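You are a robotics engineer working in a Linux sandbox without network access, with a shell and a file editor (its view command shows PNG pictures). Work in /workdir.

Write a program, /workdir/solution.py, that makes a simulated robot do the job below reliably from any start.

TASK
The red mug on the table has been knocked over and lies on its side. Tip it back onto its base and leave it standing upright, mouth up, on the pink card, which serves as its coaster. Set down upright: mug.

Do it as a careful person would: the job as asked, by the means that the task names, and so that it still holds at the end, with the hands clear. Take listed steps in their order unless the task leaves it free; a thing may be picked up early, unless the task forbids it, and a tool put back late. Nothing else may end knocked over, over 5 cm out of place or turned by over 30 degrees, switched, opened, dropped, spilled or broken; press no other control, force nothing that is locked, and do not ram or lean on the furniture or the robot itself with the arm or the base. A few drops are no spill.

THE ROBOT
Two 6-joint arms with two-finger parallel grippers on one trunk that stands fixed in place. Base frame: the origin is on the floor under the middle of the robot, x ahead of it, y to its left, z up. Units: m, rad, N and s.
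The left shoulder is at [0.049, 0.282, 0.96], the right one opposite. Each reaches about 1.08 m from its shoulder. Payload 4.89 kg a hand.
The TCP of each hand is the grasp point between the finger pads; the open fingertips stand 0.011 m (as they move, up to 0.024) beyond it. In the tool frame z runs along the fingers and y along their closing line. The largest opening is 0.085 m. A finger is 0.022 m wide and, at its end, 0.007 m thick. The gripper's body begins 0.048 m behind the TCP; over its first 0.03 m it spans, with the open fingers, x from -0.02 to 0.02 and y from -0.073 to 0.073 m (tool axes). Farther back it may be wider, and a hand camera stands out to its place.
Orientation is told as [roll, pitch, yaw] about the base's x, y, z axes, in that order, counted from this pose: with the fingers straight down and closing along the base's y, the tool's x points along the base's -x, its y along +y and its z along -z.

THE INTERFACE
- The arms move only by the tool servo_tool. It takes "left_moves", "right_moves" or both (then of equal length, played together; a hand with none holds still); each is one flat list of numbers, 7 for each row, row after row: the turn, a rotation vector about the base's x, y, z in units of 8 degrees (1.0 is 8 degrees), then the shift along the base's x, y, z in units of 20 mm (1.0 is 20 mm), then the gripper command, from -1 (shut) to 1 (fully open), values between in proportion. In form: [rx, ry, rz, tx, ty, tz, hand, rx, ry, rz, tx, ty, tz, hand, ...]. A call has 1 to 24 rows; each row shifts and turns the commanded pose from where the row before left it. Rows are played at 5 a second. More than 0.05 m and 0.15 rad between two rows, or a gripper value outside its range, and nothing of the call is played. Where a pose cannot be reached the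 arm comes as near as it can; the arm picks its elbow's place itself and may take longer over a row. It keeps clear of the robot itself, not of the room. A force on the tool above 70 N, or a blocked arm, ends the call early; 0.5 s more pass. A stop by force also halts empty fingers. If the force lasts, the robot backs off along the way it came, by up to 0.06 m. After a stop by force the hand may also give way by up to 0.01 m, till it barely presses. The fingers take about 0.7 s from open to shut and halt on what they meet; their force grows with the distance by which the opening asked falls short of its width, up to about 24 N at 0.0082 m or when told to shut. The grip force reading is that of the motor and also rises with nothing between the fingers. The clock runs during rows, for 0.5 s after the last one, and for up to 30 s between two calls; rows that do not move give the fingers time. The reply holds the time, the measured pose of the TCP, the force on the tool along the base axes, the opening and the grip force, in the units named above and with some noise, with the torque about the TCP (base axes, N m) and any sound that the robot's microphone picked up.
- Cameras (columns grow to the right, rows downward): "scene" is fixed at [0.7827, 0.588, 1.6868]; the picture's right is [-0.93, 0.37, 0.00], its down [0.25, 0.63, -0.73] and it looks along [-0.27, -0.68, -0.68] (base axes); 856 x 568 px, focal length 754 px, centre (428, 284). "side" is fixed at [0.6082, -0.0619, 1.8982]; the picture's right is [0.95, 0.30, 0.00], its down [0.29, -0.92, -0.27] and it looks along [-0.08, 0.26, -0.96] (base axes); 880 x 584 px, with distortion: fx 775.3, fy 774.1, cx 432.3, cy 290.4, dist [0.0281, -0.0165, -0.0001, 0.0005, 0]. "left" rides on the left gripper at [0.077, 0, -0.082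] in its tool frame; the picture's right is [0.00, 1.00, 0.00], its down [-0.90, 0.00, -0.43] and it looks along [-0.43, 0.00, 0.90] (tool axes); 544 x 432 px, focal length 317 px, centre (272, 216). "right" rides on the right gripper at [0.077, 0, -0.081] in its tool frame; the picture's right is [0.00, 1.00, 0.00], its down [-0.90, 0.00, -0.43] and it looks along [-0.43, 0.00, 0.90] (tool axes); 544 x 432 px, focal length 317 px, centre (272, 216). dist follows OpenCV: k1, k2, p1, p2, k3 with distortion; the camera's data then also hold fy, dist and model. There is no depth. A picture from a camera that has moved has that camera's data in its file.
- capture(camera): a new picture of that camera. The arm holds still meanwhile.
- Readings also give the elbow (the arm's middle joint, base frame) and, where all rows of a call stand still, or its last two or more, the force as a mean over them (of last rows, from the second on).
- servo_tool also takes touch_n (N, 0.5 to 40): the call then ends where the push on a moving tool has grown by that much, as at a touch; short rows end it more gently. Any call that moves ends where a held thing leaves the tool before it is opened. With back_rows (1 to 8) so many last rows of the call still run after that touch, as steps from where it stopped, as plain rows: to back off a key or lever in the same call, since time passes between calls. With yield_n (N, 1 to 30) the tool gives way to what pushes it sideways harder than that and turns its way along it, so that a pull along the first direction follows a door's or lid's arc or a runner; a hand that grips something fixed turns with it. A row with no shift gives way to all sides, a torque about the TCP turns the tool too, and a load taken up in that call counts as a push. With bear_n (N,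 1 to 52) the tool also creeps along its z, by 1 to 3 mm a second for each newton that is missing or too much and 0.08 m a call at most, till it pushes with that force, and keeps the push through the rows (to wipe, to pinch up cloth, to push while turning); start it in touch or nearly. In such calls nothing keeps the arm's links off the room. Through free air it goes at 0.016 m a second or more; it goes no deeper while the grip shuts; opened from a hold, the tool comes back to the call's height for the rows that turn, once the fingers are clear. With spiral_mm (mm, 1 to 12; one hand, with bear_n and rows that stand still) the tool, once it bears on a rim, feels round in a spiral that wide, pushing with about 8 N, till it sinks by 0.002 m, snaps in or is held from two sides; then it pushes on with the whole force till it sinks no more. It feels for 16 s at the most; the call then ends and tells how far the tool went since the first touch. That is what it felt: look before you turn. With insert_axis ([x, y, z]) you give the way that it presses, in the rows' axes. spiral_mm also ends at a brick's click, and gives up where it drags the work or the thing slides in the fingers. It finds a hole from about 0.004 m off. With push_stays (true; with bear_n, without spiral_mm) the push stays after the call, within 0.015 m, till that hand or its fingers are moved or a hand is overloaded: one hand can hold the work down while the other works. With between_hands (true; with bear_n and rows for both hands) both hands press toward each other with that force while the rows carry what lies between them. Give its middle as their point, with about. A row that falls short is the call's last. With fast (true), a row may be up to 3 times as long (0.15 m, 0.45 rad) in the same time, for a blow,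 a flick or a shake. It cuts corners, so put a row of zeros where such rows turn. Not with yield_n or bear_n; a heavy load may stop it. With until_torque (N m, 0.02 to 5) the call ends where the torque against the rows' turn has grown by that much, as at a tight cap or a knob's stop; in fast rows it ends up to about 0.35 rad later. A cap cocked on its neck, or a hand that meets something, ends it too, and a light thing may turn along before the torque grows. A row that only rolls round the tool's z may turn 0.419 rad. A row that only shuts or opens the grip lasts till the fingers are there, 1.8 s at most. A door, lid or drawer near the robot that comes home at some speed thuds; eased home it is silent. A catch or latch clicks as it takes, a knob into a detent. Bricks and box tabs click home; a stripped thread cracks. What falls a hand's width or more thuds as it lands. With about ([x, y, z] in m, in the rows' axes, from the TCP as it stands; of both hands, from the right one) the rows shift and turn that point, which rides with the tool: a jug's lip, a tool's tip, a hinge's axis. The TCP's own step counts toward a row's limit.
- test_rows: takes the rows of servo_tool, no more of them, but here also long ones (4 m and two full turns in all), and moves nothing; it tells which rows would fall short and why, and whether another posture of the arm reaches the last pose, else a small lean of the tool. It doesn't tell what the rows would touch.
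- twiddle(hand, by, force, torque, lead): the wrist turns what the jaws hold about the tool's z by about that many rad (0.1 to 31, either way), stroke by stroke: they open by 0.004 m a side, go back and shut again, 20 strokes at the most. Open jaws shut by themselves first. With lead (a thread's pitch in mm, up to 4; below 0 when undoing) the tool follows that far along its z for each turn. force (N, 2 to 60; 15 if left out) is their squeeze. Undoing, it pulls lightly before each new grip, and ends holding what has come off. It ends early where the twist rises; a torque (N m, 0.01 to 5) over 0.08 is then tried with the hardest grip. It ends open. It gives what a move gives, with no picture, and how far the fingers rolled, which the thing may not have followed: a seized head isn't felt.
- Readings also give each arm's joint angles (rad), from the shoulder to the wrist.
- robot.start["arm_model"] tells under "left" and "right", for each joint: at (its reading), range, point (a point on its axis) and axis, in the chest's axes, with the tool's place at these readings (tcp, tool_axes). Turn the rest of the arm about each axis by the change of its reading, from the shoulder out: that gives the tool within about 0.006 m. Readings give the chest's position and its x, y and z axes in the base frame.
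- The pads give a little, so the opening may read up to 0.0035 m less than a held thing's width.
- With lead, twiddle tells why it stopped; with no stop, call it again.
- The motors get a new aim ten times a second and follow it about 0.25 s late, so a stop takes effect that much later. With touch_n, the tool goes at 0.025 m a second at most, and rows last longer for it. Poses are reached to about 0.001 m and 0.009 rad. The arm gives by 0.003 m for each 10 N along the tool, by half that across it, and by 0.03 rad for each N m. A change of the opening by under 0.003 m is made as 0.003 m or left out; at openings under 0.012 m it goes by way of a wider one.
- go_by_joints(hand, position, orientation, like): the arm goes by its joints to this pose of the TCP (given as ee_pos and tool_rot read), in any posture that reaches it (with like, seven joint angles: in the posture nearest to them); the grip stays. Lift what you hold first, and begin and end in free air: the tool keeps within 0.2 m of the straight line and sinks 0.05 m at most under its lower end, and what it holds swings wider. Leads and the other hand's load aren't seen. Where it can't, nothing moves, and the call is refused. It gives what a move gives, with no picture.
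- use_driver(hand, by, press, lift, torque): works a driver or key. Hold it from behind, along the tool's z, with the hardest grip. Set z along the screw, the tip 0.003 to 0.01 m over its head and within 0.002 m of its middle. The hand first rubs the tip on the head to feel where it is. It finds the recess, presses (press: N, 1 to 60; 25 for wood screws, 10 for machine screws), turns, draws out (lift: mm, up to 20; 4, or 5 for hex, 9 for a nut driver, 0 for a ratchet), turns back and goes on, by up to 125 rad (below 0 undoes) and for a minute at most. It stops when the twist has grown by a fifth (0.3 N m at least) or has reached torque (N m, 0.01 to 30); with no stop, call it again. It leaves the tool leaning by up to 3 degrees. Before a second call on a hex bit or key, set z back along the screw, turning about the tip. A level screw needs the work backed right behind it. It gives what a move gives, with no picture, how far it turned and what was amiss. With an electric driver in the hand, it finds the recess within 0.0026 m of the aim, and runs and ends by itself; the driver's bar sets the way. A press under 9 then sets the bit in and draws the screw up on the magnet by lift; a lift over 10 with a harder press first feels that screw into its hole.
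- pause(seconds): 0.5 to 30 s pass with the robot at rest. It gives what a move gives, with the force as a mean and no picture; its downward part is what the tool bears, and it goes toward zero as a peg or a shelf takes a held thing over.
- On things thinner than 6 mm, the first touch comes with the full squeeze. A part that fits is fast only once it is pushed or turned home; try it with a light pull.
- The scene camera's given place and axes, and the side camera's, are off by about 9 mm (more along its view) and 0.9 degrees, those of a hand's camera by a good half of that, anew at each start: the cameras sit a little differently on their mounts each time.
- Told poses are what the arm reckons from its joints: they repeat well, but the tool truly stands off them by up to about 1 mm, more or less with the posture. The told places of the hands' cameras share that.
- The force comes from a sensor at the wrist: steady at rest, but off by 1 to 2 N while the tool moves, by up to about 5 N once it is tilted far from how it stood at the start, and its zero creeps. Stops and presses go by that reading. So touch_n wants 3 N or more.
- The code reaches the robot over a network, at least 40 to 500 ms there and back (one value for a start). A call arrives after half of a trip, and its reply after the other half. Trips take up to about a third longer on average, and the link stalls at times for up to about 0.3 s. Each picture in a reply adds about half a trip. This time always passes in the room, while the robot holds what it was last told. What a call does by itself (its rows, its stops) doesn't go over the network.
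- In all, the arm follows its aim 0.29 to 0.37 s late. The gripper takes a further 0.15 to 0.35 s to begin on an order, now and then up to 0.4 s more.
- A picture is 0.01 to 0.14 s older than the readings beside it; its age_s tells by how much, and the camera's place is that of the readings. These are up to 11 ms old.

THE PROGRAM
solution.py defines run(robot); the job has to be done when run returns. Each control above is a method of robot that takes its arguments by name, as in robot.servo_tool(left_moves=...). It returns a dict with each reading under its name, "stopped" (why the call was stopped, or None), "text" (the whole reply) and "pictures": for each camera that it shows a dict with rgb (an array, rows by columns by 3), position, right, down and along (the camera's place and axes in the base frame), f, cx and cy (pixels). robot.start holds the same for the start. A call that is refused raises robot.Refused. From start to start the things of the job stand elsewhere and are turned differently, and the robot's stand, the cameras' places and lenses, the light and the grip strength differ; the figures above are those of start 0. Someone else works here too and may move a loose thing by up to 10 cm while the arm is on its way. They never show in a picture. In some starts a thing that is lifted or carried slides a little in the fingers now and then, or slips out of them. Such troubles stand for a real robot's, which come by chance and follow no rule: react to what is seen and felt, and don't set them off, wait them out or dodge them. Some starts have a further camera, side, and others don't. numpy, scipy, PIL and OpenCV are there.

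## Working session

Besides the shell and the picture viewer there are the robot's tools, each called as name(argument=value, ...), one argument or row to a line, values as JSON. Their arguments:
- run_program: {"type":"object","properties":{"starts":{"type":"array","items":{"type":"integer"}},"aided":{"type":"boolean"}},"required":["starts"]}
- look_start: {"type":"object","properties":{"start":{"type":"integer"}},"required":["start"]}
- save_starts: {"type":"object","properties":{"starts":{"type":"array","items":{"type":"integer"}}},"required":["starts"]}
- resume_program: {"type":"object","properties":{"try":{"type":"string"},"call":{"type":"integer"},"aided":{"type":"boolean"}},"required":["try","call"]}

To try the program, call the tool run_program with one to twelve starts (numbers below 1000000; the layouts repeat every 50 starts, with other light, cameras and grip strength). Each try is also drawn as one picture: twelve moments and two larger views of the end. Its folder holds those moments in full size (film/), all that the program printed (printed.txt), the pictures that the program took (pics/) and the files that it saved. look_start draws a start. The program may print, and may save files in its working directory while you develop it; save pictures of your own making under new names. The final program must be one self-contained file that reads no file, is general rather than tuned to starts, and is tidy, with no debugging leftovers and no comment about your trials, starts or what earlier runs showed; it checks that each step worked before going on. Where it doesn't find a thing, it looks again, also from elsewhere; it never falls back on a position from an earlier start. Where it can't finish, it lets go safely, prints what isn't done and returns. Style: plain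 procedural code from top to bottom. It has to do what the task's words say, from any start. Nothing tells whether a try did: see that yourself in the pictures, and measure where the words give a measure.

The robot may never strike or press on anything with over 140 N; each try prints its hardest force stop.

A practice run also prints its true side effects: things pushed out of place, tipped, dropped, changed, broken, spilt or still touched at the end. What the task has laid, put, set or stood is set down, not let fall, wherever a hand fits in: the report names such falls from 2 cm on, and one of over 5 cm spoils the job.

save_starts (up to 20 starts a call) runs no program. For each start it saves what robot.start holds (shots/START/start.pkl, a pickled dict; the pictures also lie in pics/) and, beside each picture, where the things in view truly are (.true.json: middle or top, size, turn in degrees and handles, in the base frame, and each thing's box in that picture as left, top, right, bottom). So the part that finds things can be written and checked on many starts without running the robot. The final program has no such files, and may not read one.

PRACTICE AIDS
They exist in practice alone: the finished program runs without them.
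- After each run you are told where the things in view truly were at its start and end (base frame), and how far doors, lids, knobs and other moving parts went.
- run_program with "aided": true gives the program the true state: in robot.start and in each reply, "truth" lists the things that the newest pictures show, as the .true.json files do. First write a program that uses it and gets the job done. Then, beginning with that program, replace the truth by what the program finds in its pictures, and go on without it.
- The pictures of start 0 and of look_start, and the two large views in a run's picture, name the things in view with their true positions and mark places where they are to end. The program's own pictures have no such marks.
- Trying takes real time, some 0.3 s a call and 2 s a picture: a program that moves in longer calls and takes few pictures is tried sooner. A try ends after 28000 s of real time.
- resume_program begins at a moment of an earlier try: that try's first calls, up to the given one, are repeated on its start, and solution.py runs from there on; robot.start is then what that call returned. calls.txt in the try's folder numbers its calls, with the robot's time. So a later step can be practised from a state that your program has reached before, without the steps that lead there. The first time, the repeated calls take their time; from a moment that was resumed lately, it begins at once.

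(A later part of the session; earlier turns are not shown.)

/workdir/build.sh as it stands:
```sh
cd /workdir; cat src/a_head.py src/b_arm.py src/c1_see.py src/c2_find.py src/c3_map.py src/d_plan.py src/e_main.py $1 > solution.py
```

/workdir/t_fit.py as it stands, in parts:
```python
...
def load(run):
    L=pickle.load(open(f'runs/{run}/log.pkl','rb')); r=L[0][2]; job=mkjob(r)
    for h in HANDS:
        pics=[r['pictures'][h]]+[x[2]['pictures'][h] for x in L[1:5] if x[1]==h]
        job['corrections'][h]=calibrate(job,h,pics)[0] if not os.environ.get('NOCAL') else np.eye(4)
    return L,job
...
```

```bash
cd /workdir && cat src/e_main.py
```

```text
# ---------------------------------------------------------------- looking

SEARCH_PLACES = ((0.5, 0.0), (0.85, 0.0), (0.7, 0.35), (0.7, -0.35))


def travel(job, hand, goal):
    """Bring the empty hand to a pose, keeping it well over the table except straight above both ends."""
    safe = job["table"] + 0.2
    first, last = (shifted(pose, UP * max(safe - pose[2, 3], 0)) for pose in (tool_pose(job, hand), goal))
    poses = joint_line(job["arms"][hand], first, last)
    poses[:, 2, 3] = np.maximum(poses[:, 2, 3], safe)
    poses[:, 2, 3] += np.clip(0.03 - clearance(job, hand, poses), 0, 0.1)
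    return follow(job, hand, [*poses, goal], OPEN)


def capture(job, camera):
    return job["robot"].capture(camera=camera)["pictures"][camera]


def look_at(job, target):
    """Point both hand cameras at a place from either side. Each gives two views, the nearer one first."""
    over = np.array([np.clip(target[0] - 0.12, 0.33, 0.7), np.clip(target[1], -0.25, 0.25), job["table"] + 0.4])
    eyes = {hand: over + [0, 0.2 * job["arms"][hand]["side"], 0] for hand in HANDS}
    in_the_way = [np.linalg.norm(eyes[other] - tool_pose(job, hand)[:3, 3]) for hand, other in (HANDS, HANDS[::-1])]
    pairs = []
    for hand in HANDS if in_the_way[0] < in_the_way[1] else HANDS[::-1]:
        pose = viewing_pose(job, hand, eyes[hand], target)
        travel(job, hand, shifted(pose, [0, 0.06 * job["arms"][hand]["side"], 0]))
        outer = capture(job, hand)
        follow(job, hand, [pose], OPEN)
        pictures = [capture(job, hand), outer]
        if job["calibrated"][hand] < 0.8:
            correction, share = calibrate(job, hand, [job["robot"].start["pictures"][hand], *pictures])
            if share > job["calibrated"][hand]:
                job["corrections"][hand], job["calibrated"][hand] = correction, share
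        pairs.append([hand_view(job, hand, picture) for picture in pictures])
    return pairs


def find(job, thing, hint, mug=None):
    """Find the mug or the card: at the hint, else where the fixed cameras show it, else all over the table.

    Returns its pose, or None, and the pairs of views that showed it."""
    is_colour, fit, height = (is_red, fit_mug, underside) if thing == "mug" else (is_pink, fit_card, lambda pose: 0.002)
    for near in (hint, "fixed", *(np.r_[place, job["table"]] for place in SEARCH_PLACES)):
        if isinstance(near, str):
            views = [make_view(capture(job, camera)) for camera in job["fixed cameras"]]
            near = rough_place(sightings(views, is_colour), thing, job["table"])[0]
        for _ in range(3):
            if near is None:
                break
            pairs = look_at(job, near)
            views = [pair[0] if mug is None else without_mug(pair[0], mug, 0.005) for pair in pairs]
            spot = rough_place(sightings(views, is_colour), thing, job["table"])[0]
            places = [near] if spot is None or np.linalg.norm((spot - near)[:2]) < 0.03 else [near, spot]
            pose, share = max((fit(views, place, job["table"]) for place in places), key=lambda found: found[1])
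            if share > 0.55 and np.linalg.norm((pose[:3, 3] - near)[:2]) < 0.1:
                job["table"] = pose[2, 3] - height(pose)
                return pose, pairs
            near = pose[:3, 3] if share > 0.55 else places[1] if len(places) > 1 else None
    return None, []


def moved_card(job, hand, card):
    """The card's new pose if the hand's camera clearly shows it somewhere else, or None."""
    pose, share = fit_card([hand_view(job, hand, capture(job, hand))], card[:3, 3], card[2, 3])
    if share > 0.7 and np.linalg.norm((pose - card)[:2, 3]) > 0.018:
        eye = (tool_pose(job, hand) @ job["mounts"][hand])[:3, 3]
        return frame(pose[:3, :3], on_plane(eye, pose[:3, 3], card[2, 3]))
    return None


# ---------------------------------------------------------------- handling the mug

def let_go(job, hand):
    set_grip(job, hand, OPEN)
    follow(job, hand, [way_out(tool_pose(job, hand), APPROACH)], OPEN, step=0.012)


def present_grip(job, hand, grip):
    """The grip as it is now, given the last one known; None if the mug is gone or no longer sits firmly."""
    if not holds_mug(job, hand):
        return None
    view = dict(make_view(capture(job, hand)), pose=job["mounts"][hand] @ job["corrections"][hand])
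    held = fit_held_mug(view, np.linalg.inv(grip))
    if held is None:
        return None
    grip = np.linalg.inv(held)
    short_of_axis = -dot(grip[:2, 3], unit(grip[:2, 2]))
    return grip if short_of_axis < 0.009 and abs(grip[2, 3]) < 0.04 else None


def pick_up(job, hand, mug, grip):
    """Close the hand round the mug after a last look from near by. Returns the grip that it has, or None."""
    if not travel(job, hand, way_out(mug @ grip, APPROACH)):
        print("The hand did not get above the mug.")
        return None
    seen, share = refine([hand_view(job, hand, capture(job, hand))], mug_outline, mug)
    spin, shift = difference(mug, seen)
    if share < 0.4 or np.linalg.norm(shift) > 0.02 or np.linalg.norm(spin) > 0.2:
        print("The mug is no longer where it was.")
        return None
    pose = seen @ grip
    if follow(job, hand, [way_out(pose, 0.8 * APPROACH)], OPEN, step=0.012):
        follow(job, hand, [pose], OPEN, step=0.005, touch_n=5)
    if np.linalg.norm((tool_pose(job, hand) - pose)[:3, 3]) < 0.006:
        set_grip(job, hand, HOLD)
        grip = present_grip(job, hand, np.linalg.inv(seen) @ tool_pose(job, hand))
        if grip is not None:
            return grip
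    print("The fingers did not get round the mug.")
    let_go(job, hand)
    return None


def set_down(job, hand, expected):
    """Lower what the hand holds until it rests on something, feeling again if that is above the pose expected."""
    poses = np.array([shifted(tool_pose(job, hand), -depth * UP) for depth in np.arange(0.0, 0.1, 0.002)])
    room = clearance(job, hand, poses)
    lowest = poses[room > min(room[0], 0) - 0.009][-1]
    for _ in range(3):
        if job["reading"][hand + "_grasp_force"] < 5:
            return
        follow(job, hand, [lowest], HOLD, step=0.003, touch_n=4)
        if job["reading"]["stopped"] and (expected is None or tool_pose(job, hand)[2, 3] < expected[2, 3] + 0.005):
            return
    print("The mug is as low as the hand can take it.")


def next_stretch(mug, path, card):
    """How many poses of the path to go before the next check; few over the card, which a sagging mug would drag."""
    spins, shifts = difference(np.concatenate([[mug], path[:-1]]), path)
    length = np.where(np.linalg.norm((path - card)[:, :2, 3], axis=1) < 0.1, 0.035, 0.09)
    effort = np.cumsum(np.maximum(np.linalg.norm(shifts, axis=1) / length, np.linalg.norm(spins, axis=1) / 0.5))
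    return max(np.searchsorted(effort, 1.001 * effort[-1] / np.ceil(effort[-1] + 1e-6)), 1)


def carry(job, plan, grip, card):
    """Take the held mug along its path, checking after each stretch how it sits and where the card is.

    Returns the tool pose that sets the mug on its goal, or None if it has to be put down before."""
    hand, other = plan["hand"], HANDS[plan["hand"] == "left"]
    path, count, to_card = plan["path"], 1, plan["to_card"]
    for _ in range(40):
        arrived = follow(job, hand, path[:count] @ grip, HOLD, step=0.025, angle=0.1)
        if not arrived and holds_mug(job, hand):
            print("The arm was held up.")
            job["misses"].append((hand, plan["grip"]))
            return None
        grip = present_grip(job, hand, grip)
        if grip is None:
            print("The mug slipped.")
            return None
        path = path[count:]
        poses = np.concatenate([path, [plan["goal"]]]) @ grip
        elsewhere = moved_card(job, other, card) if to_card else None
        room = np.minimum(posture_margin(job["arms"][hand], poses), clearance(job, hand, poses)).min()
        if elsewhere is not None or room < -0.006:
            print("The mug has shifted in the fingers." if elsewhere is None else "The card has been moved.")
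            card = card if elsewhere is None else elsewhere
            goals = card_goals(job, card) if to_card else (plan["goal"][None], 0.0)
            plan = plan_move(job, tool_pose(job, hand) @ np.linalg.inv(grip), *goals, held=(hand, grip))
            if plan is None:
                return None
            path = plan["path"]
        if not len(path):
            return plan["goal"] @ grip
        count = next_stretch(tool_pose(job, hand) @ np.linalg.inv(grip), path, card)
    return None


def move_mug(job, plan, mug, card):
    """Pick the mug up and set it down on the plan's goal or, if it slips, where it is. Returns about where that is."""
    hand, other = plan["hand"], HANDS[plan["hand"] == "left"]
    eye = np.array([0.45, 0.42 * job["arms"][other]["side"], job["table"] + 0.43])
    travel(job, other, viewing_pose(job, other, eye, card[:3, 3]))
    grip = pick_up(job, hand, mug, plan["grip"])
    if grip is None:
        job["misses"].append((hand, plan["grip"]))
        return mug[:3, 3]
    pose = carry(job, plan, grip, card)
    if pose is not None:
        follow(job, hand, [shifted(pose, 0.01 * UP)], HOLD, step=0.008)
    set_down(job, hand, pose)
    place = tool_pose(job, hand)[:3, 3]
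    let_go(job, hand)
    return place


# ---------------------------------------------------------------- the job

ATTEMPTS = 16
ON_CARD = 0.01  # how far the mug's axis may be from the middle of the card


def begin(robot):
    """What is known from the start: the arms, the cameras, and roughly the table, the mug and the card."""
    pictures = robot.start["pictures"]
    job = {"robot": robot,
           "reading": robot.start,  # the newest reply with readings
           "arms": {hand: arm_geometry(robot.start, hand) for hand in HANDS},
           "fixed cameras": [camera for camera in pictures if camera not in HANDS],
           "corrections": {hand: np.eye(4) for hand in HANDS},  # of the hand cameras' given poses
           "calibrated": {hand: 0.4 for hand in HANDS},  # the fit that a new correction has to beat
           "heights": np.zeros((len(MAP_REACHES), 2 * MAP_CELLS + 1, 2 * MAP_CELLS + 1)),
           "misses": []}  # hands and grips that did not get to the mug or its goal
    job["mounts"] = {hand: np.linalg.inv(tool_pose(job, hand)) @ camera_pose(pictures[hand]) for hand in HANDS}
    views = [make_view(picture) for picture in pictures.values()]
    reds, pinks = sightings(views, is_red), sightings(views, is_pink)
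    job["table"] = rough_table(reds, pinks)
    return job, rough_place(reds, "mug", job["table"])[0], rough_place(pinks, "card", job["table"])[0]


def run(robot):
    job, mug_hint, card_hint = begin(robot)
    for attempts_left in range(ATTEMPTS, -1, -1):
        mug, mug_pairs = find(job, "mug", mug_hint)
        card, card_pairs = find(job, "card", card_hint, mug)
        if mug is None or card is None:
            print(f"Not done: the {'mug' if mug is None else 'card'} was not found on the table.")
            return
        mug_hint, card_hint = mug[:3, 3], card[:3, 3]
        upright, offset = mug[2, 2] > 0.9, np.linalg.norm((mug - card)[:2, 3])
        if upright and offset < ON_CARD:
            print(f"Done: the mug stands upright on the card, {1000 * offset:.0f} mm from its middle.")
            return
        if not attempts_left:
            break
        map_table(job, mug_pairs + card_pairs, mug, card)
        plan = make_plan(job, mug, card)
        if plan:
            mug_hint = move_mug(job, plan, mug, card)
        else:
            print("No way was found to take the mug.")
    state = "stands upright" if upright else "is not upright and is"
    print(f"Not done: the mug {state} {1000 * offset:.0f} mm from the middle of the card.")
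```

```bash
cd /workdir && sed -i 's/share > 0\.55/share > 0.5/g' src/e_main.py && bash build.sh && python -c "import solution" && awk 'length>120' solution.py | wc -l && grep -n "open(\|pickle\|truth\|imwrite" solution.py; wc -l solution.py; tail -3 solution.py; cp solution.py solution_v_final1.py
```

```text
0
1052 solution.py
            print("No way was found to take the mug.")
    state = "stands upright" if upright else "is not upright and is"
    print(f"Not done: the mug {state} {1000 * offset:.0f} mm from the middle of the card.")
```

run_program(
  starts=[20,21,22,23,24,25,26,27,28,29,30,31],
)

```text
start 20: the program ran to its end; ended at 99 s after 80 calls; force stops 0; side effects: none; picture: runs/015_start20/film.png
truly, at the start (base frame, m): mug middle [0.783, 0.019, 0.851], turned -73.0 degrees; job card top [0.432, 0.103, 0.822], turned -132.0 degrees; pronged insert middle [0.615, -0.05, 0.856], slid to 0.0 (shut 0.0, open 0.009); leg block middle [0.615, -0.05, 0.835], turned 135.0 degrees
truly, at the end (base frame, m): mug middle [0.443, 0.118, 0.87], turned 50.0 degrees; job card top [0.432, 0.103, 0.822], turned -132.0 degrees; job card middle [0.432, 0.103, 0.821], turned 53.0 degrees; pronged insert middle [0.615, -0.05, 0.856], slid to 0.0 (shut 0.0, open 0.009); leg block middle [0.615, -0.05, 0.835], turned 135.0 degrees
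truly, parts that move: pronged insert slides from 0 (shut) to 9 (open) mm: 0 at the start, 0 to 0 on the way, 0 at the end; third standing dowel slides from 0 (shut) to 12 (open) mm: 0 at the start, 0 to 0 on the way, 0 at the end; second rail bolt slides from 0 (shut) to 6 (open) mm: 0 at the start, 0 to 0 on the way, 0 at the end; second standing dowel slides from 0 (shut) to 12 (open) mm: 0 at the start, 0 to 0 on the way, 0 at the end
Done: the mug stands upright on the card, 2 mm from its middle.

start 21: the program ran to its end; ended at 93 s after 80 calls; force stops 0; side effects: none; picture: runs/015_start21/film.png
truly, at the start (base frame, m): mug middle [0.819, 0.055, 0.851], turned -73.0 degrees; job card top [0.426, 0.121, 0.822], turned 161.0 degrees; job card middle [0.426, 0.121, 0.821], turned -14.0 degrees; pronged insert middle [0.651, -0.014, 0.856], slid to 0.0 (shut 0.0, open 0.009)
truly, at the end (base frame, m): mug middle [0.431, 0.137, 0.87], turned 60.0 degrees; job card top [0.426, 0.121, 0.822], turned 161.0 degrees; job card middle [0.426, 0.121, 0.821], turned -14.0 degrees; pronged insert middle [0.651, -0.014, 0.856], slid to 0.0 (shut 0.0, open 0.009); leg block middle [0.651, -0.014, 0.835], turned 135.0 degrees
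truly, parts that move: pronged insert slides from 0 (shut) to 9 (open) mm: 0 at the start, 0 to 0 on the way, 0 at the end; third standing dowel slides from 0 (shut) to 12 (open) mm: 0 at the start, 0 to 0 on the way, 0 at the end; second standing dowel slides from 0 (shut) to 12 (open) mm: 0 at the start, 0 to 0 on the way, 0 at the end; second rail bolt slides from 0 (shut) to 6 (open) mm: 0 at the start, 0 to 0 on the way, 0 at the end
Done: the mug stands upright on the card, 4 mm from its middle.

start 22: the program ran to its end; ended at 92 s after 77 calls; force stops 0; side effects: none; picture: runs/015_start22/film.png
truly, at the start (base frame, m): mug middle [0.819, 0.055, 0.851], turned -73.0 degrees; job card top [0.578, 0.185, 0.822], turned 61.0 degrees; pronged insert middle [0.651, -0.014, 0.856], slid to 0.0 (shut 0.0, open 0.009); leg block middle [0.651, -0.014, 0.835], turned 135.0 degrees
truly, at the end (base frame, m): mug middle [0.562, 0.196, 0.87], turned 140.0 degrees; job card top [0.578, 0.185, 0.822], turned 61.0 degrees; pronged insert middle [0.651, -0.014, 0.856], slid to 0.0 (shut 0.0, open 0.009); leg block middle [0.651, -0.014, 0.835], turned 135.0 degrees; job card middle [0.578, 0.185, 0.821], turned -114.0 degrees
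truly, parts that move: pronged insert slides from 0 (shut) to 9 (open) mm: 0 at the start, 0 to 0 on the way, 0 at the end; third standing dowel slides from 0 (shut) to 12 (open) mm: 0 at the start, 0 to 0 on the way, 0 at the end; second standing dowel slides from 0 (shut) to 12 (open) mm: 0 at the start, 0 to 0 on the way, 0 at the end; second rail bolt slides from 0 (shut) to 6 (open) mm: 0 at the start, 0 to 0 on the way, 0 at the end
Done: the mug stands upright on the card, 2 mm from its middle.

start 23: the program ran to its end; ended at 136 s after 108 calls; force stops 0; side effects: none; picture: runs/015_start23/film.png
truly, at the start (base frame, m): mug middle [0.783, 0.019, 0.851], turned -73.0 degrees; job card top [0.561, 0.247, 0.822], turned 165.0 degrees; job card middle [0.561, 0.247, 0.821], turned -10.0 degrees; pronged insert middle [0.615, -0.05, 0.856], slid to 0.0 (shut 0.0, open 0.009); leg block middle [0.615, -0.05, 0.835], turned 135.0 degrees
truly, at the end (base frame, m): mug middle [0.562, 0.264, 0.87], turned 79.0 degrees; job card top [0.561, 0.247, 0.822], turned 165.0 degrees; pronged insert middle [0.615, -0.05, 0.856], slid to 0.0 (shut 0.0, open 0.009); leg block middle [0.615, -0.05, 0.835], turned 135.0 degrees; job card middle [0.561, 0.247, 0.821], turned -10.0 degrees
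truly, parts that move: pronged insert slides from 0 (shut) to 9 (open) mm: 0 at the start, 0 to 0 on the way, 0 at the end; third standing dowel slides from 0 (shut) to 12 (open) mm: 0 at the start, 0 to 0 on the way, 0 at the end; second standing dowel slides from 0 (shut) to 12 (open) mm: 0 at the start, 0 to 0 on the way, 0 at the end; second rail bolt slides from 0 (shut) to 6 (open) mm: 0 at the start, 0 to 0 on the way, 0 at the end
The mug slipped.
Done: the mug stands upright on the card, 2 mm from its middle.

start 24: the program ran to its end; ended at 149 s after 113 calls; force stops 0; side effects: none; picture: runs/015_start24/film.png
truly, at the start (base frame, m): mug middle [0.748, -0.016, 0.851], turned -73.0 degrees; job card top [0.413, 0.051, 0.822], turned -128.0 degrees; job card middle [0.413, 0.051, 0.821], turned 57.0 degrees; pronged insert middle [0.58, -0.085, 0.856], slid to 0.0 (shut 0.0, open 0.009)
truly, at the end (base frame, m): mug middle [0.394, 0.051, 0.87], turned 169.0 degrees; job card top [0.413, 0.051, 0.822], turned -128.0 degrees; pronged insert middle [0.58, -0.085, 0.856], slid to 0.0 (shut 0.0, open 0.009); job card middle [0.413, 0.051, 0.821], turned 57.0 degrees; leg block middle [0.58, -0.085, 0.835], turned 135.0 degrees
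truly, parts that move: pronged insert slides from 0 (shut) to 9 (open) mm: 0 at the start, 0 to 0 on the way, 0 at the end; third standing dowel slides from 0 (shut) to 12 (open) mm: 0 at the start, 0 to 0 on the way, 0 at the end; second rail bolt slides from 0 (shut) to 6 (open) mm: 0 at the start, 0 to 0 on the way, 0 at the end; second standing dowel slides from 0 (shut) to 12 (open) mm: 0 at the start, 0 to 0 on the way, 0 at the end
The mug slipped.
The mug is as low as the hand can take it.
Done: the mug stands upright on the card, 3 mm from its middle.

start 25: the program ran to its end; ended at 144 s after 110 calls; force stops 0; side effects: none; picture: runs/015_start25/film.png
truly, at the start (base frame, m): mug middle [0.783, 0.019, 0.851], turned -73.0 degrees; job card top [0.52, 0.108, 0.822], turned -178.0 degrees
truly, at the end (base frame, m): mug middle [0.51, 0.122, 0.87], turned 119.0 degrees; job card top [0.52, 0.108, 0.822], turned -178.0 degrees; pronged insert middle [0.615, -0.05, 0.856], slid to 0.0 (shut 0.0, open 0.009); leg block middle [0.615, -0.05, 0.835], turned 135.0 degrees; job card middle [0.52, 0.108, 0.821], turned 7.0 degrees
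truly, parts that move: pronged insert slides from 0 (shut) to 9 (open) mm: 0 at the start, 0 to 0 on the way, 0 at the end; third standing dowel slides from 0 (shut) to 12 (open) mm: 0 at the start, 0 to 0 on the way, 0 at the end; second standing dowel slides from 0 (shut) to 12 (open) mm: 0 at the start, 0 to 0 on the way, 0 at the end; second rail bolt slides from 0 (shut) to 6 (open) mm: 0 at the start, 0 to 0 on the way, 0 at the end
The mug slipped.
Done: the mug stands upright on the card, 2 mm from its middle.

start 26: the program ran to its end; ended at 167 s after 119 calls; force stops 0; side effects: none; picture: runs/015_start26/film.png
truly, at the start (base frame, m): mug middle [0.748, -0.016, 0.851], turned -73.0 degrees; job card top [0.335, 0.013, 0.822], turned 167.0 degrees
truly, at the end (base frame, m): mug middle [0.35, 0.023, 0.87], turned 39.0 degrees; job card top [0.335, 0.013, 0.822], turned 167.0 degrees; pronged insert middle [0.58, -0.085, 0.856], slid to 0.0 (shut 0.0, open 0.009); job card middle [0.335, 0.013, 0.821], turned -8.0 degrees; leg block middle [0.58, -0.085, 0.835], turned 135.0 degrees
truly, parts that move: pronged insert slides from 0 (shut) to 9 (open) mm: 0 at the start, 0 to 0 on the way, 0 at the end; third standing dowel slides from 0 (shut) to 12 (open) mm: 0 at the start, 0 to 0 on the way, 0 at the end; second standing dowel slides from 0 (shut) to 12 (open) mm: 0 at the start, 0 to 0 on the way, 0 at the end; second rail bolt slides from 0 (shut) to 6 (open) mm: 0 at the start, 0 to 0 on the way, 0 at the end
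The mug slipped.
Done: the mug stands upright on the card, 1 mm from its middle.

start 27: the program ran to its end; ended at 107 s after 77 calls; force stops 0; side effects: none; picture: runs/015_start27/film.png
truly, at the start (base frame, m): mug middle [0.748, -0.016, 0.851], turned -73.0 degrees; job card top [0.42, 0.068, 0.822], turned -66.0 degrees; pronged insert middle [0.58, -0.085, 0.856], slid to 0.0 (shut 0.0, open 0.009); leg block middle [0.58, -0.085, 0.835], turned 135.0 degrees
truly, at the end (base frame, m): mug middle [0.432, 0.083, 0.87], turned 49.0 degrees; job card top [0.42, 0.068, 0.822], turned -66.0 degrees; pronged insert middle [0.58, -0.085, 0.856], slid to 0.0 (shut 0.0, open 0.009); job card middle [0.42, 0.068, 0.821], turned 119.0 degrees; leg block middle [0.58, -0.085, 0.835], turned 135.0 degrees
truly, parts that move: pronged insert slides from 0 (shut) to 9 (open) mm: 0 at the start, 0 to 0 on the way, 0 at the end; third standing dowel slides from 0 (shut) to 12 (open) mm: 0 at the start, 0 to 0 on the way, 0 at the end; second standing dowel slides from 0 (shut) to 12 (open) mm: 0 at the start, 0 to 0 on the way, 0 at the end; second rail bolt slides from 0 (shut) to 6 (open) mm: 0 at the start, 0 to 0 on the way, 0 at the end
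Done: the mug stands upright on the card, 1 mm from its middle.

start 28: the program ran to its end; ended at 147 s after 110 calls; force stops 0; side effects: none; picture: runs/015_start28/film.png
truly, at the start (base frame, m): mug middle [0.819, 0.055, 0.851], turned -73.0 degrees; job card top [0.699, 0.115, 0.822], turned -84.0 degrees
truly, at the end (base frame, m): mug middle [0.681, 0.114, 0.87], turned 180.0 degrees; job card top [0.699, 0.115, 0.822], turned -84.0 degrees; pronged insert middle [0.651, -0.014, 0.856], slid to 0.0 (shut 0.0, open 0.009); leg block middle [0.651, -0.014, 0.835], turned 135.0 degrees; job card middle [0.699, 0.115, 0.821], turned 101.0 degrees; glue bottle middle [0.767, -0.293, 0.907], turned -145.0 degrees; rubber mallet middle [0.979, -0.258, 0.849], turned 135.0 degrees; pencil middle [0.944, -0.011, 0.824], turned -140.0 degrees
truly, parts that move: pronged insert slides from 0 (shut) to 9 (open) mm: 0 at the start, 0 to 0 on the way, 0 at the end; third standing dowel slides from 0 (shut) to 12 (open) mm: 0 at the start, 0 to 0 on the way, 0 at the end; second rail bolt slides from 0 (shut) to 6 (open) mm: 0 at the start, 0 to 0 on the way, 0 at the end
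The mug slipped.
Done: the mug stands upright on the card, 1 mm from its middle.

start 29: the program ran to its end; ended at 106 s after 86 calls; force stops 0; side effects: none; picture: runs/015_start29/film.png
truly, at the start (base frame, m): mug middle [0.748, 0.055, 0.851], turned -73.0 degrees; job card top [0.44, 0.034, 0.822], turned -171.0 degrees
truly, at the end (base frame, m): mug middle [0.423, 0.039, 0.87], turned 159.0 degrees; job card top [0.44, 0.034, 0.822], turned -171.0 degrees; pronged insert middle [0.58, -0.014, 0.856], slid to 0.0 (shut 0.0, open 0.009); job card middle [0.44, 0.034, 0.821], turned 14.0 degrees; leg block middle [0.58, -0.014, 0.835], turned 135.0 degrees; glue bottle middle [0.696, -0.293, 0.907], turned -145.0 degrees
truly, parts that move: pronged insert slides from 0 (shut) to 9 (open) mm: 0 at the start, 0 to 0 on the way, 0 at the end; third standing dowel slides from 0 (shut) to 12 (open) mm: 0 at the start, 0 to 0 on the way, 0 at the end; second standing dowel slides from 0 (shut) to 12 (open) mm: 0 at the start, 0 to 0 on the way, 0 at the end; second rail bolt slides from 0 (shut) to 6 (open) mm: 0 at the start, 0 to 0 on the way, 0 at the end
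Done: the mug stands upright on the card, 1 mm from its middle.

start 30: the program ran to its end; ended at 103 s after 83 calls; force stops 0; side effects: none; picture: runs/015_start30/film.png
truly, at the start (base frame, m): mug middle [0.819, -0.016, 0.851], turned -73.0 degrees; job card top [0.446, 0.04, 0.822], turned -134.0 degrees; pronged insert middle [0.651, -0.085, 0.856], slid to 0.0 (shut 0.0, open 0.009); leg block middle [0.651, -0.085, 0.835], turned 135.0 degrees; glue bottle middle [0.767, -0.364, 0.907], turned -145.0 degrees
truly, at the end (base frame, m): mug middle [0.459, 0.056, 0.87], turned 50.0 degrees; job card top [0.446, 0.04, 0.822], turned -134.0 degrees; job card middle [0.446, 0.04, 0.821], turned 51.0 degrees; pronged insert middle [0.651, -0.085, 0.856], slid to 0.0 (shut 0.0, open 0.009); leg block middle [0.651, -0.085, 0.835], turned 135.0 degrees
truly, parts that move: pronged insert slides from 0 (shut) to 9 (open) mm: 0 at the start, 0 to 0 on the way, 0 at the end; third standing dowel slides from 0 (shut) to 12 (open) mm: 0 at the start, 0 to 0 on the way, 0 at the end; second standing dowel slides from 0 (shut) to 12 (open) mm: 0 at the start, 0 to 0 on the way, 0 at the end; second rail bolt slides from 0 (shut) to 6 (open) mm: 0 at the start, 0 to 0 on the way, 0 at the end
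Done: the mug stands upright on the card, 2 mm from its middle.

start 31: the program ran to its end; ended at 90 s after 80 calls; force stops 0; side effects: none; picture: runs/015_start31/film.png
truly, at the start (base frame, m): mug middle [0.748, 0.055, 0.851], turned -73.0 degrees; job card top [0.497, 0.235, 0.822], turned -77.0 degrees; pronged insert middle [0.58, -0.014, 0.856], slid to 0.0 (shut 0.0, open 0.009)
truly, at the end (base frame, m): mug middle [0.497, 0.253, 0.87], turned 90.0 degrees; job card top [0.497, 0.235, 0.822], turned -77.0 degrees; pronged insert middle [0.58, -0.014, 0.856], slid to 0.0 (shut 0.0, open 0.009); leg block middle [0.58, -0.014, 0.835], turned 135.0 degrees; job card middle [0.497, 0.235, 0.821], turned 108.0 degrees
truly, parts that move: pronged insert slides from 0 (shut) to 9 (open) mm: 0 at the start, 0 to 0 on the way, 0 at the end; third standing dowel slides from 0 (shut) to 12 (open) mm: 0 at the start, 0 to 0 on the way, 0 at the end; second standing dowel slides from 0 (shut) to 12 (open) mm: 0 at the start, 0 to 0 on the way, 0 at the end; second rail bolt slides from 0 (shut) to 6 (open) mm: 0 at the start, 0 to 0 on the way, 0 at the end
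Done: the mug stands upright on the card, 1 mm from its middle.
```

View /workdir/runs/015_start24/film.png

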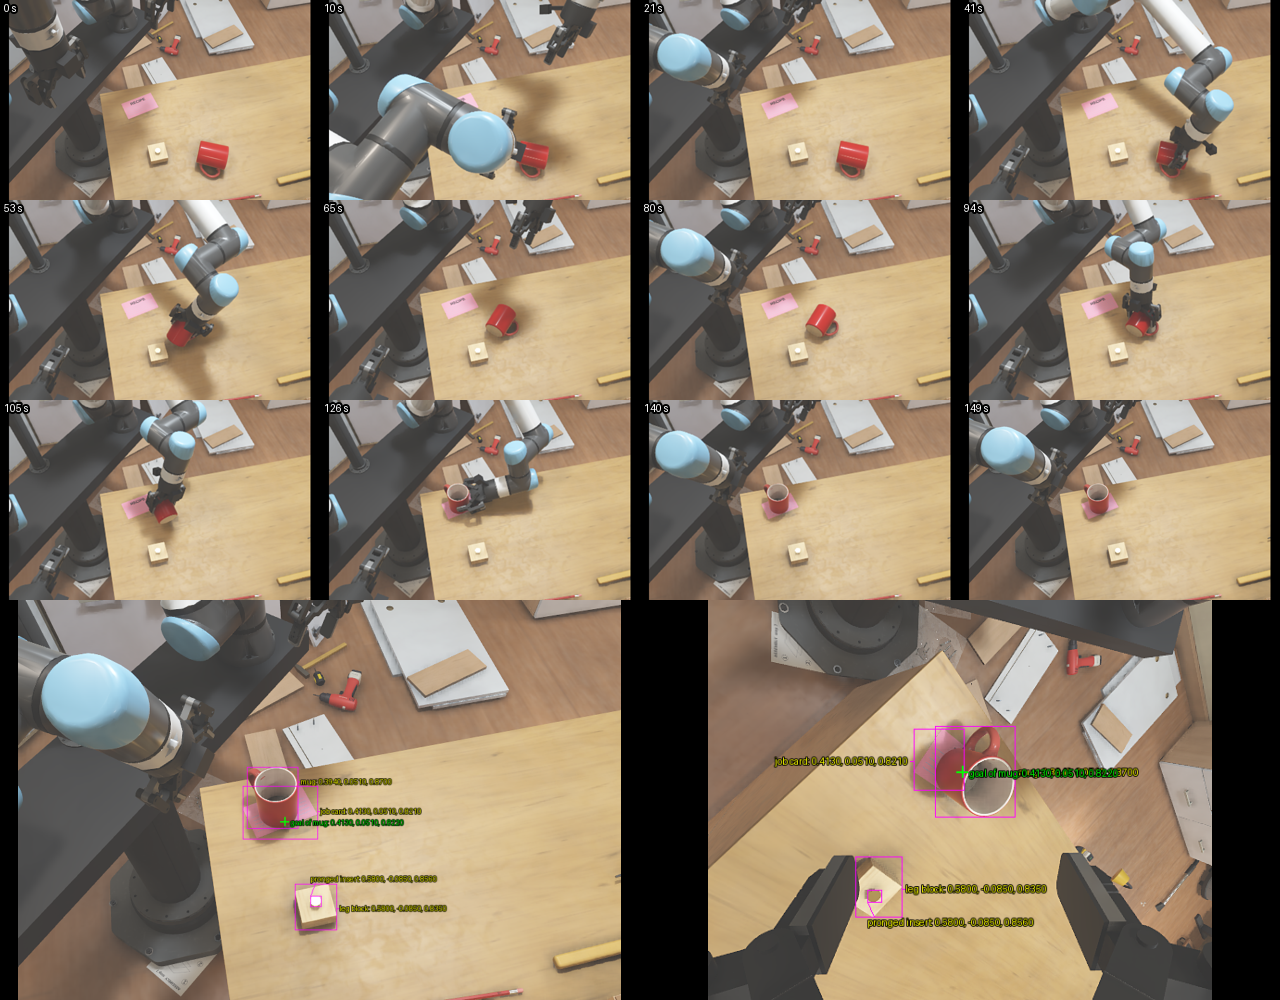

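View /workdir/runs/015_start26/film.png

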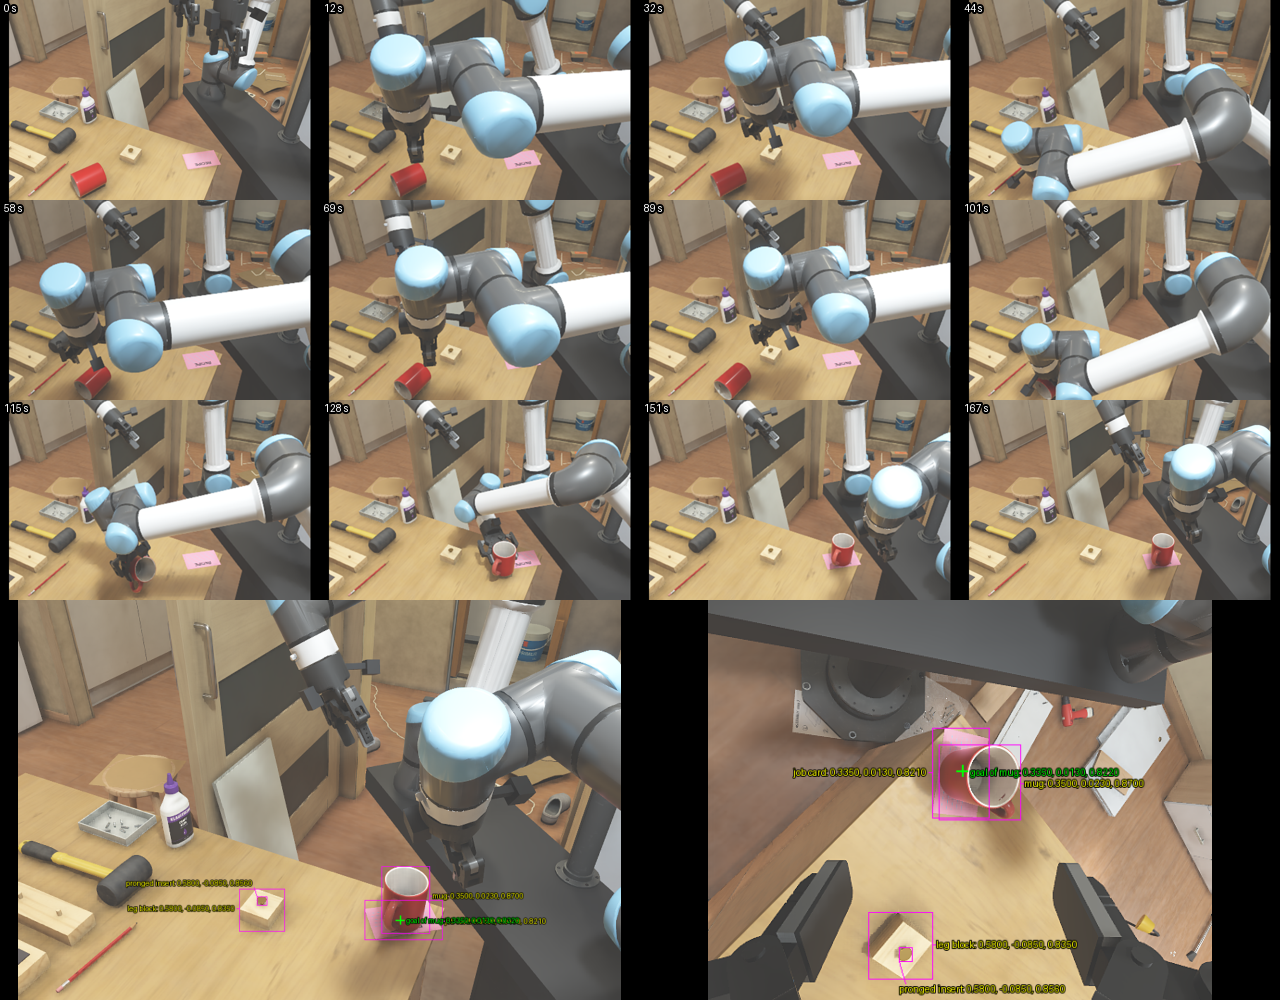

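```bash
cd /workdir && ls runs/015_start24 runs/015_start24/film && cut -c1-220 runs/015_start24/calls.txt | sed -n 20,75p
```

```text
runs/015_start24:
calls.txt
film
film.png
pics
printed.txt
solution.py

runs/015_start24/film:
00_0s.png
01_10s.png
02_21s.png
03_41s.png
04_53s.png
05_65s.png
06_80s.png
07_94s.png
08_105s.png
09_126s.png
10_140s.png
11_149s.png
20 33.6 s capture
21 34.8 s servo_tool
22 38.7 s servo_tool
23 40.8 s servo_tool
24 40.9 s capture
25 42.2 s servo_tool
26 42.3 s capture
27 42.6 s capture
28 45.0 s servo_tool
29 45.1 s capture
30 45.4 s capture
31 47.6 s servo_tool
32 47.8 s capture
33 48.1 s capture
34 50.3 s servo_tool
35 50.5 s capture
36 50.7 s capture
37 53.1 s servo_tool
38 53.2 s capture
39 54.8 s servo_tool
40 56.6 s servo_tool
41 59.3 s servo_tool
42 63.0 s servo_tool
43 63.2 s capture
44 65.0 s servo_tool
45 65.1 s capture
46 67.7 s servo_tool
47 67.8 s capture
48 69.6 s servo_tool
49 69.8 s capture
50 73.0 s servo_tool
51 73.2 s capture
52 75.0 s servo_tool
53 75.2 s capture
54 77.8 s servo_tool
55 78.0 s capture
56 79.8 s servo_tool
57 79.9 s capture
58 84.0 s servo_tool
59 88.5 s servo_tool
60 88.6 s capture
61 89.8 s servo_tool
62 93.7 s servo_tool
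63 95.8 s servo_tool
64 96.0 s capture
65 97.2 s servo_tool
66 97.4 s capture
67 97.7 s capture
68 99.8 s servo_tool
69 100.0 s capture
70 100.3 s capture
71 102.7 s servo_tool
72 102.9 s capture
73 103.2 s capture
74 105.4 s servo_tool
75 105.6 s capture
```

```bash
cd /workdir && cat > t_ends.py <<'EOF'
import sys, glob, numpy as np
from PIL import Image, ImageDraw
dirs = sorted(glob.glob(f'runs/{sys.argv[1]}_start*'), key=lambda d: int(d.split('start')[1]))
W,H = 400,250
sheet = Image.new('RGB',(W*4,H*((len(dirs)+3)//4)))
for i,d in enumerate(dirs):
    im = Image.open(d+'/film.png').convert('RGB').crop((640,600,1280,1000)).resize((W,H))
    ImageDraw.Draw(im).text((4,4),d.split('_')[1],fill=(255,255,0))
    sheet.paste(im,(W*(i%4),H*(i//4)))
sheet.save(f'view/ends_{sys.argv[1]}.png')
EOF
python t_ends.py 015
python - <<'EOF'
import numpy as np
D={20:((.443,.118),50,(.432,.103)),21:((.431,.137),60,(.426,.121)),22:((.562,.196),140,(.578,.185)),23:((.562,.264),79,(.561,.247)),24:((.394,.051),169,(.413,.051)),25:((.51,.122),119,(.52,.108)),26:((.35,.023),39,(.335,.013)),27:((.432,.083),49,(.42,.068)),28:((.681,.114),180,(.699,.115)),29:((.423,.039),159,(.44,.034)),30:((.459,.056),50,(.446,.04)),31:((.497,.253),90,(.497,.235))}
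for k,(m,a,c) in D.items():
    a=np.radians(a); print(k, round(1000*np.linalg.norm(np.array(m)-0.0195*np.array([np.cos(a),np.sin(a)])-c),1), end='; ')
EOF
echo; ls runs/015_start24/pics | head -40
```

```text
20 1.5; 21 4.8; 22 1.9; 23 3.5; 24 3.7; 25 3.1; 26 2.3; 27 0.8; 28 1.8; 29 2.3; 30 1.2; 31 1.5; 
000_left.json
000_left.png
000_right.json
000_right.png
000_scene.json
000_scene.png
000_side.json
000_side.png
002_left.json
002_left.png
004_left.json
004_left.png
007_right.json
007_right.png
010_right.json
010_right.png
012_left.json
012_left.png
015_left.json
015_left.png
017_right.json
017_right.png
020_right.json
020_right.png
025_left.json
025_left.png
031_left.json
031_left.png
033_left.json
033_left.png
034_right.json
034_right.png
036_left.json
036_left.png
037_right.json
037_right.png
040_left.json
040_left.png
041_right.json
041_right.png
```

View /workdir/view/ends_015.png

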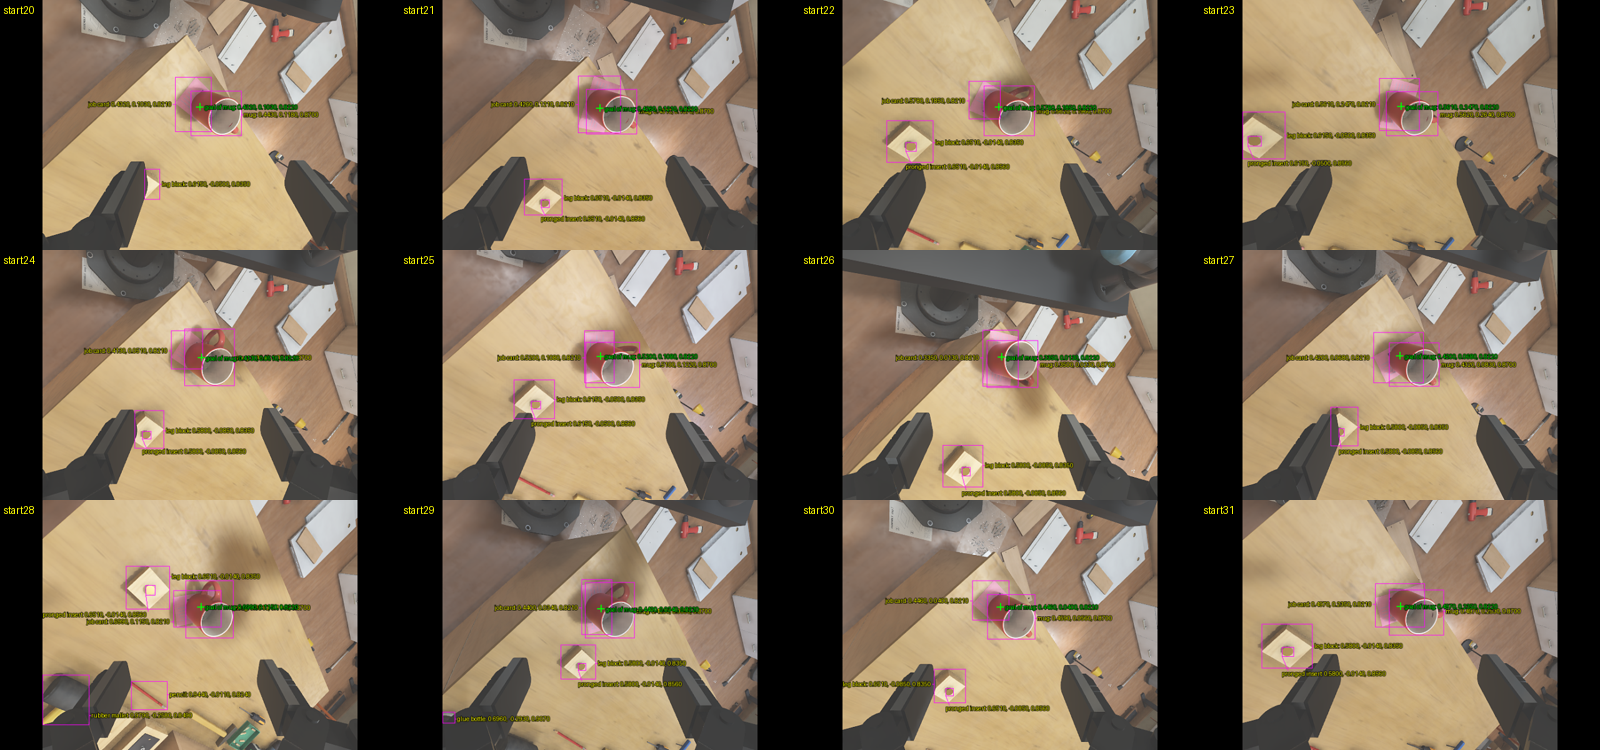

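```bash
cd /workdir && cat > t_slips.py <<'EOF'
import sys, glob, json, numpy as np
from PIL import Image, ImageDraw
rows=[]
for s in sys.argv[2:]:
    d=f'runs/{sys.argv[1]}_start{s}'
    low=[]
    for f in sorted(glob.glob(d+'/pics/*_left.json')+glob.glob(d+'/pics/*_right.json')):
        j=json.load(open(f)); 
        low.append((f, j['position'][2]))
    # first run of low pictures, up to the next high picture of the same hand
    first=[k for k,(f,z) in enumerate(low) if z<1.12][0]
    hand=low[first][0].split('_')[-1]
    seq=[]
    for f,z in low[first:]:
        if f.endswith(hand):
            seq.append((f,z))
            if z>1.18: break
    rows.append((s,seq[-4:]))
W,H=340,270
sheet=Image.new('RGB',(4*W,H*len(rows)))
for r,(s,seq) in enumerate(rows):
    for c,(f,z) in enumerate(seq):
        im=Image.open(f.replace('.json','.png')).convert('RGB').resize((W,H))
        ImageDraw.Draw(im).text((4,4),f'{s} {f.split("/")[-1]} z={z:.3f}',fill=(0,255,255))
        sheet.paste(im,(c*W,r*H))
sheet.save('view/slips.png')
EOF
python t_slips.py 015 23 24 25 26 28
```

```text
(no output)
```

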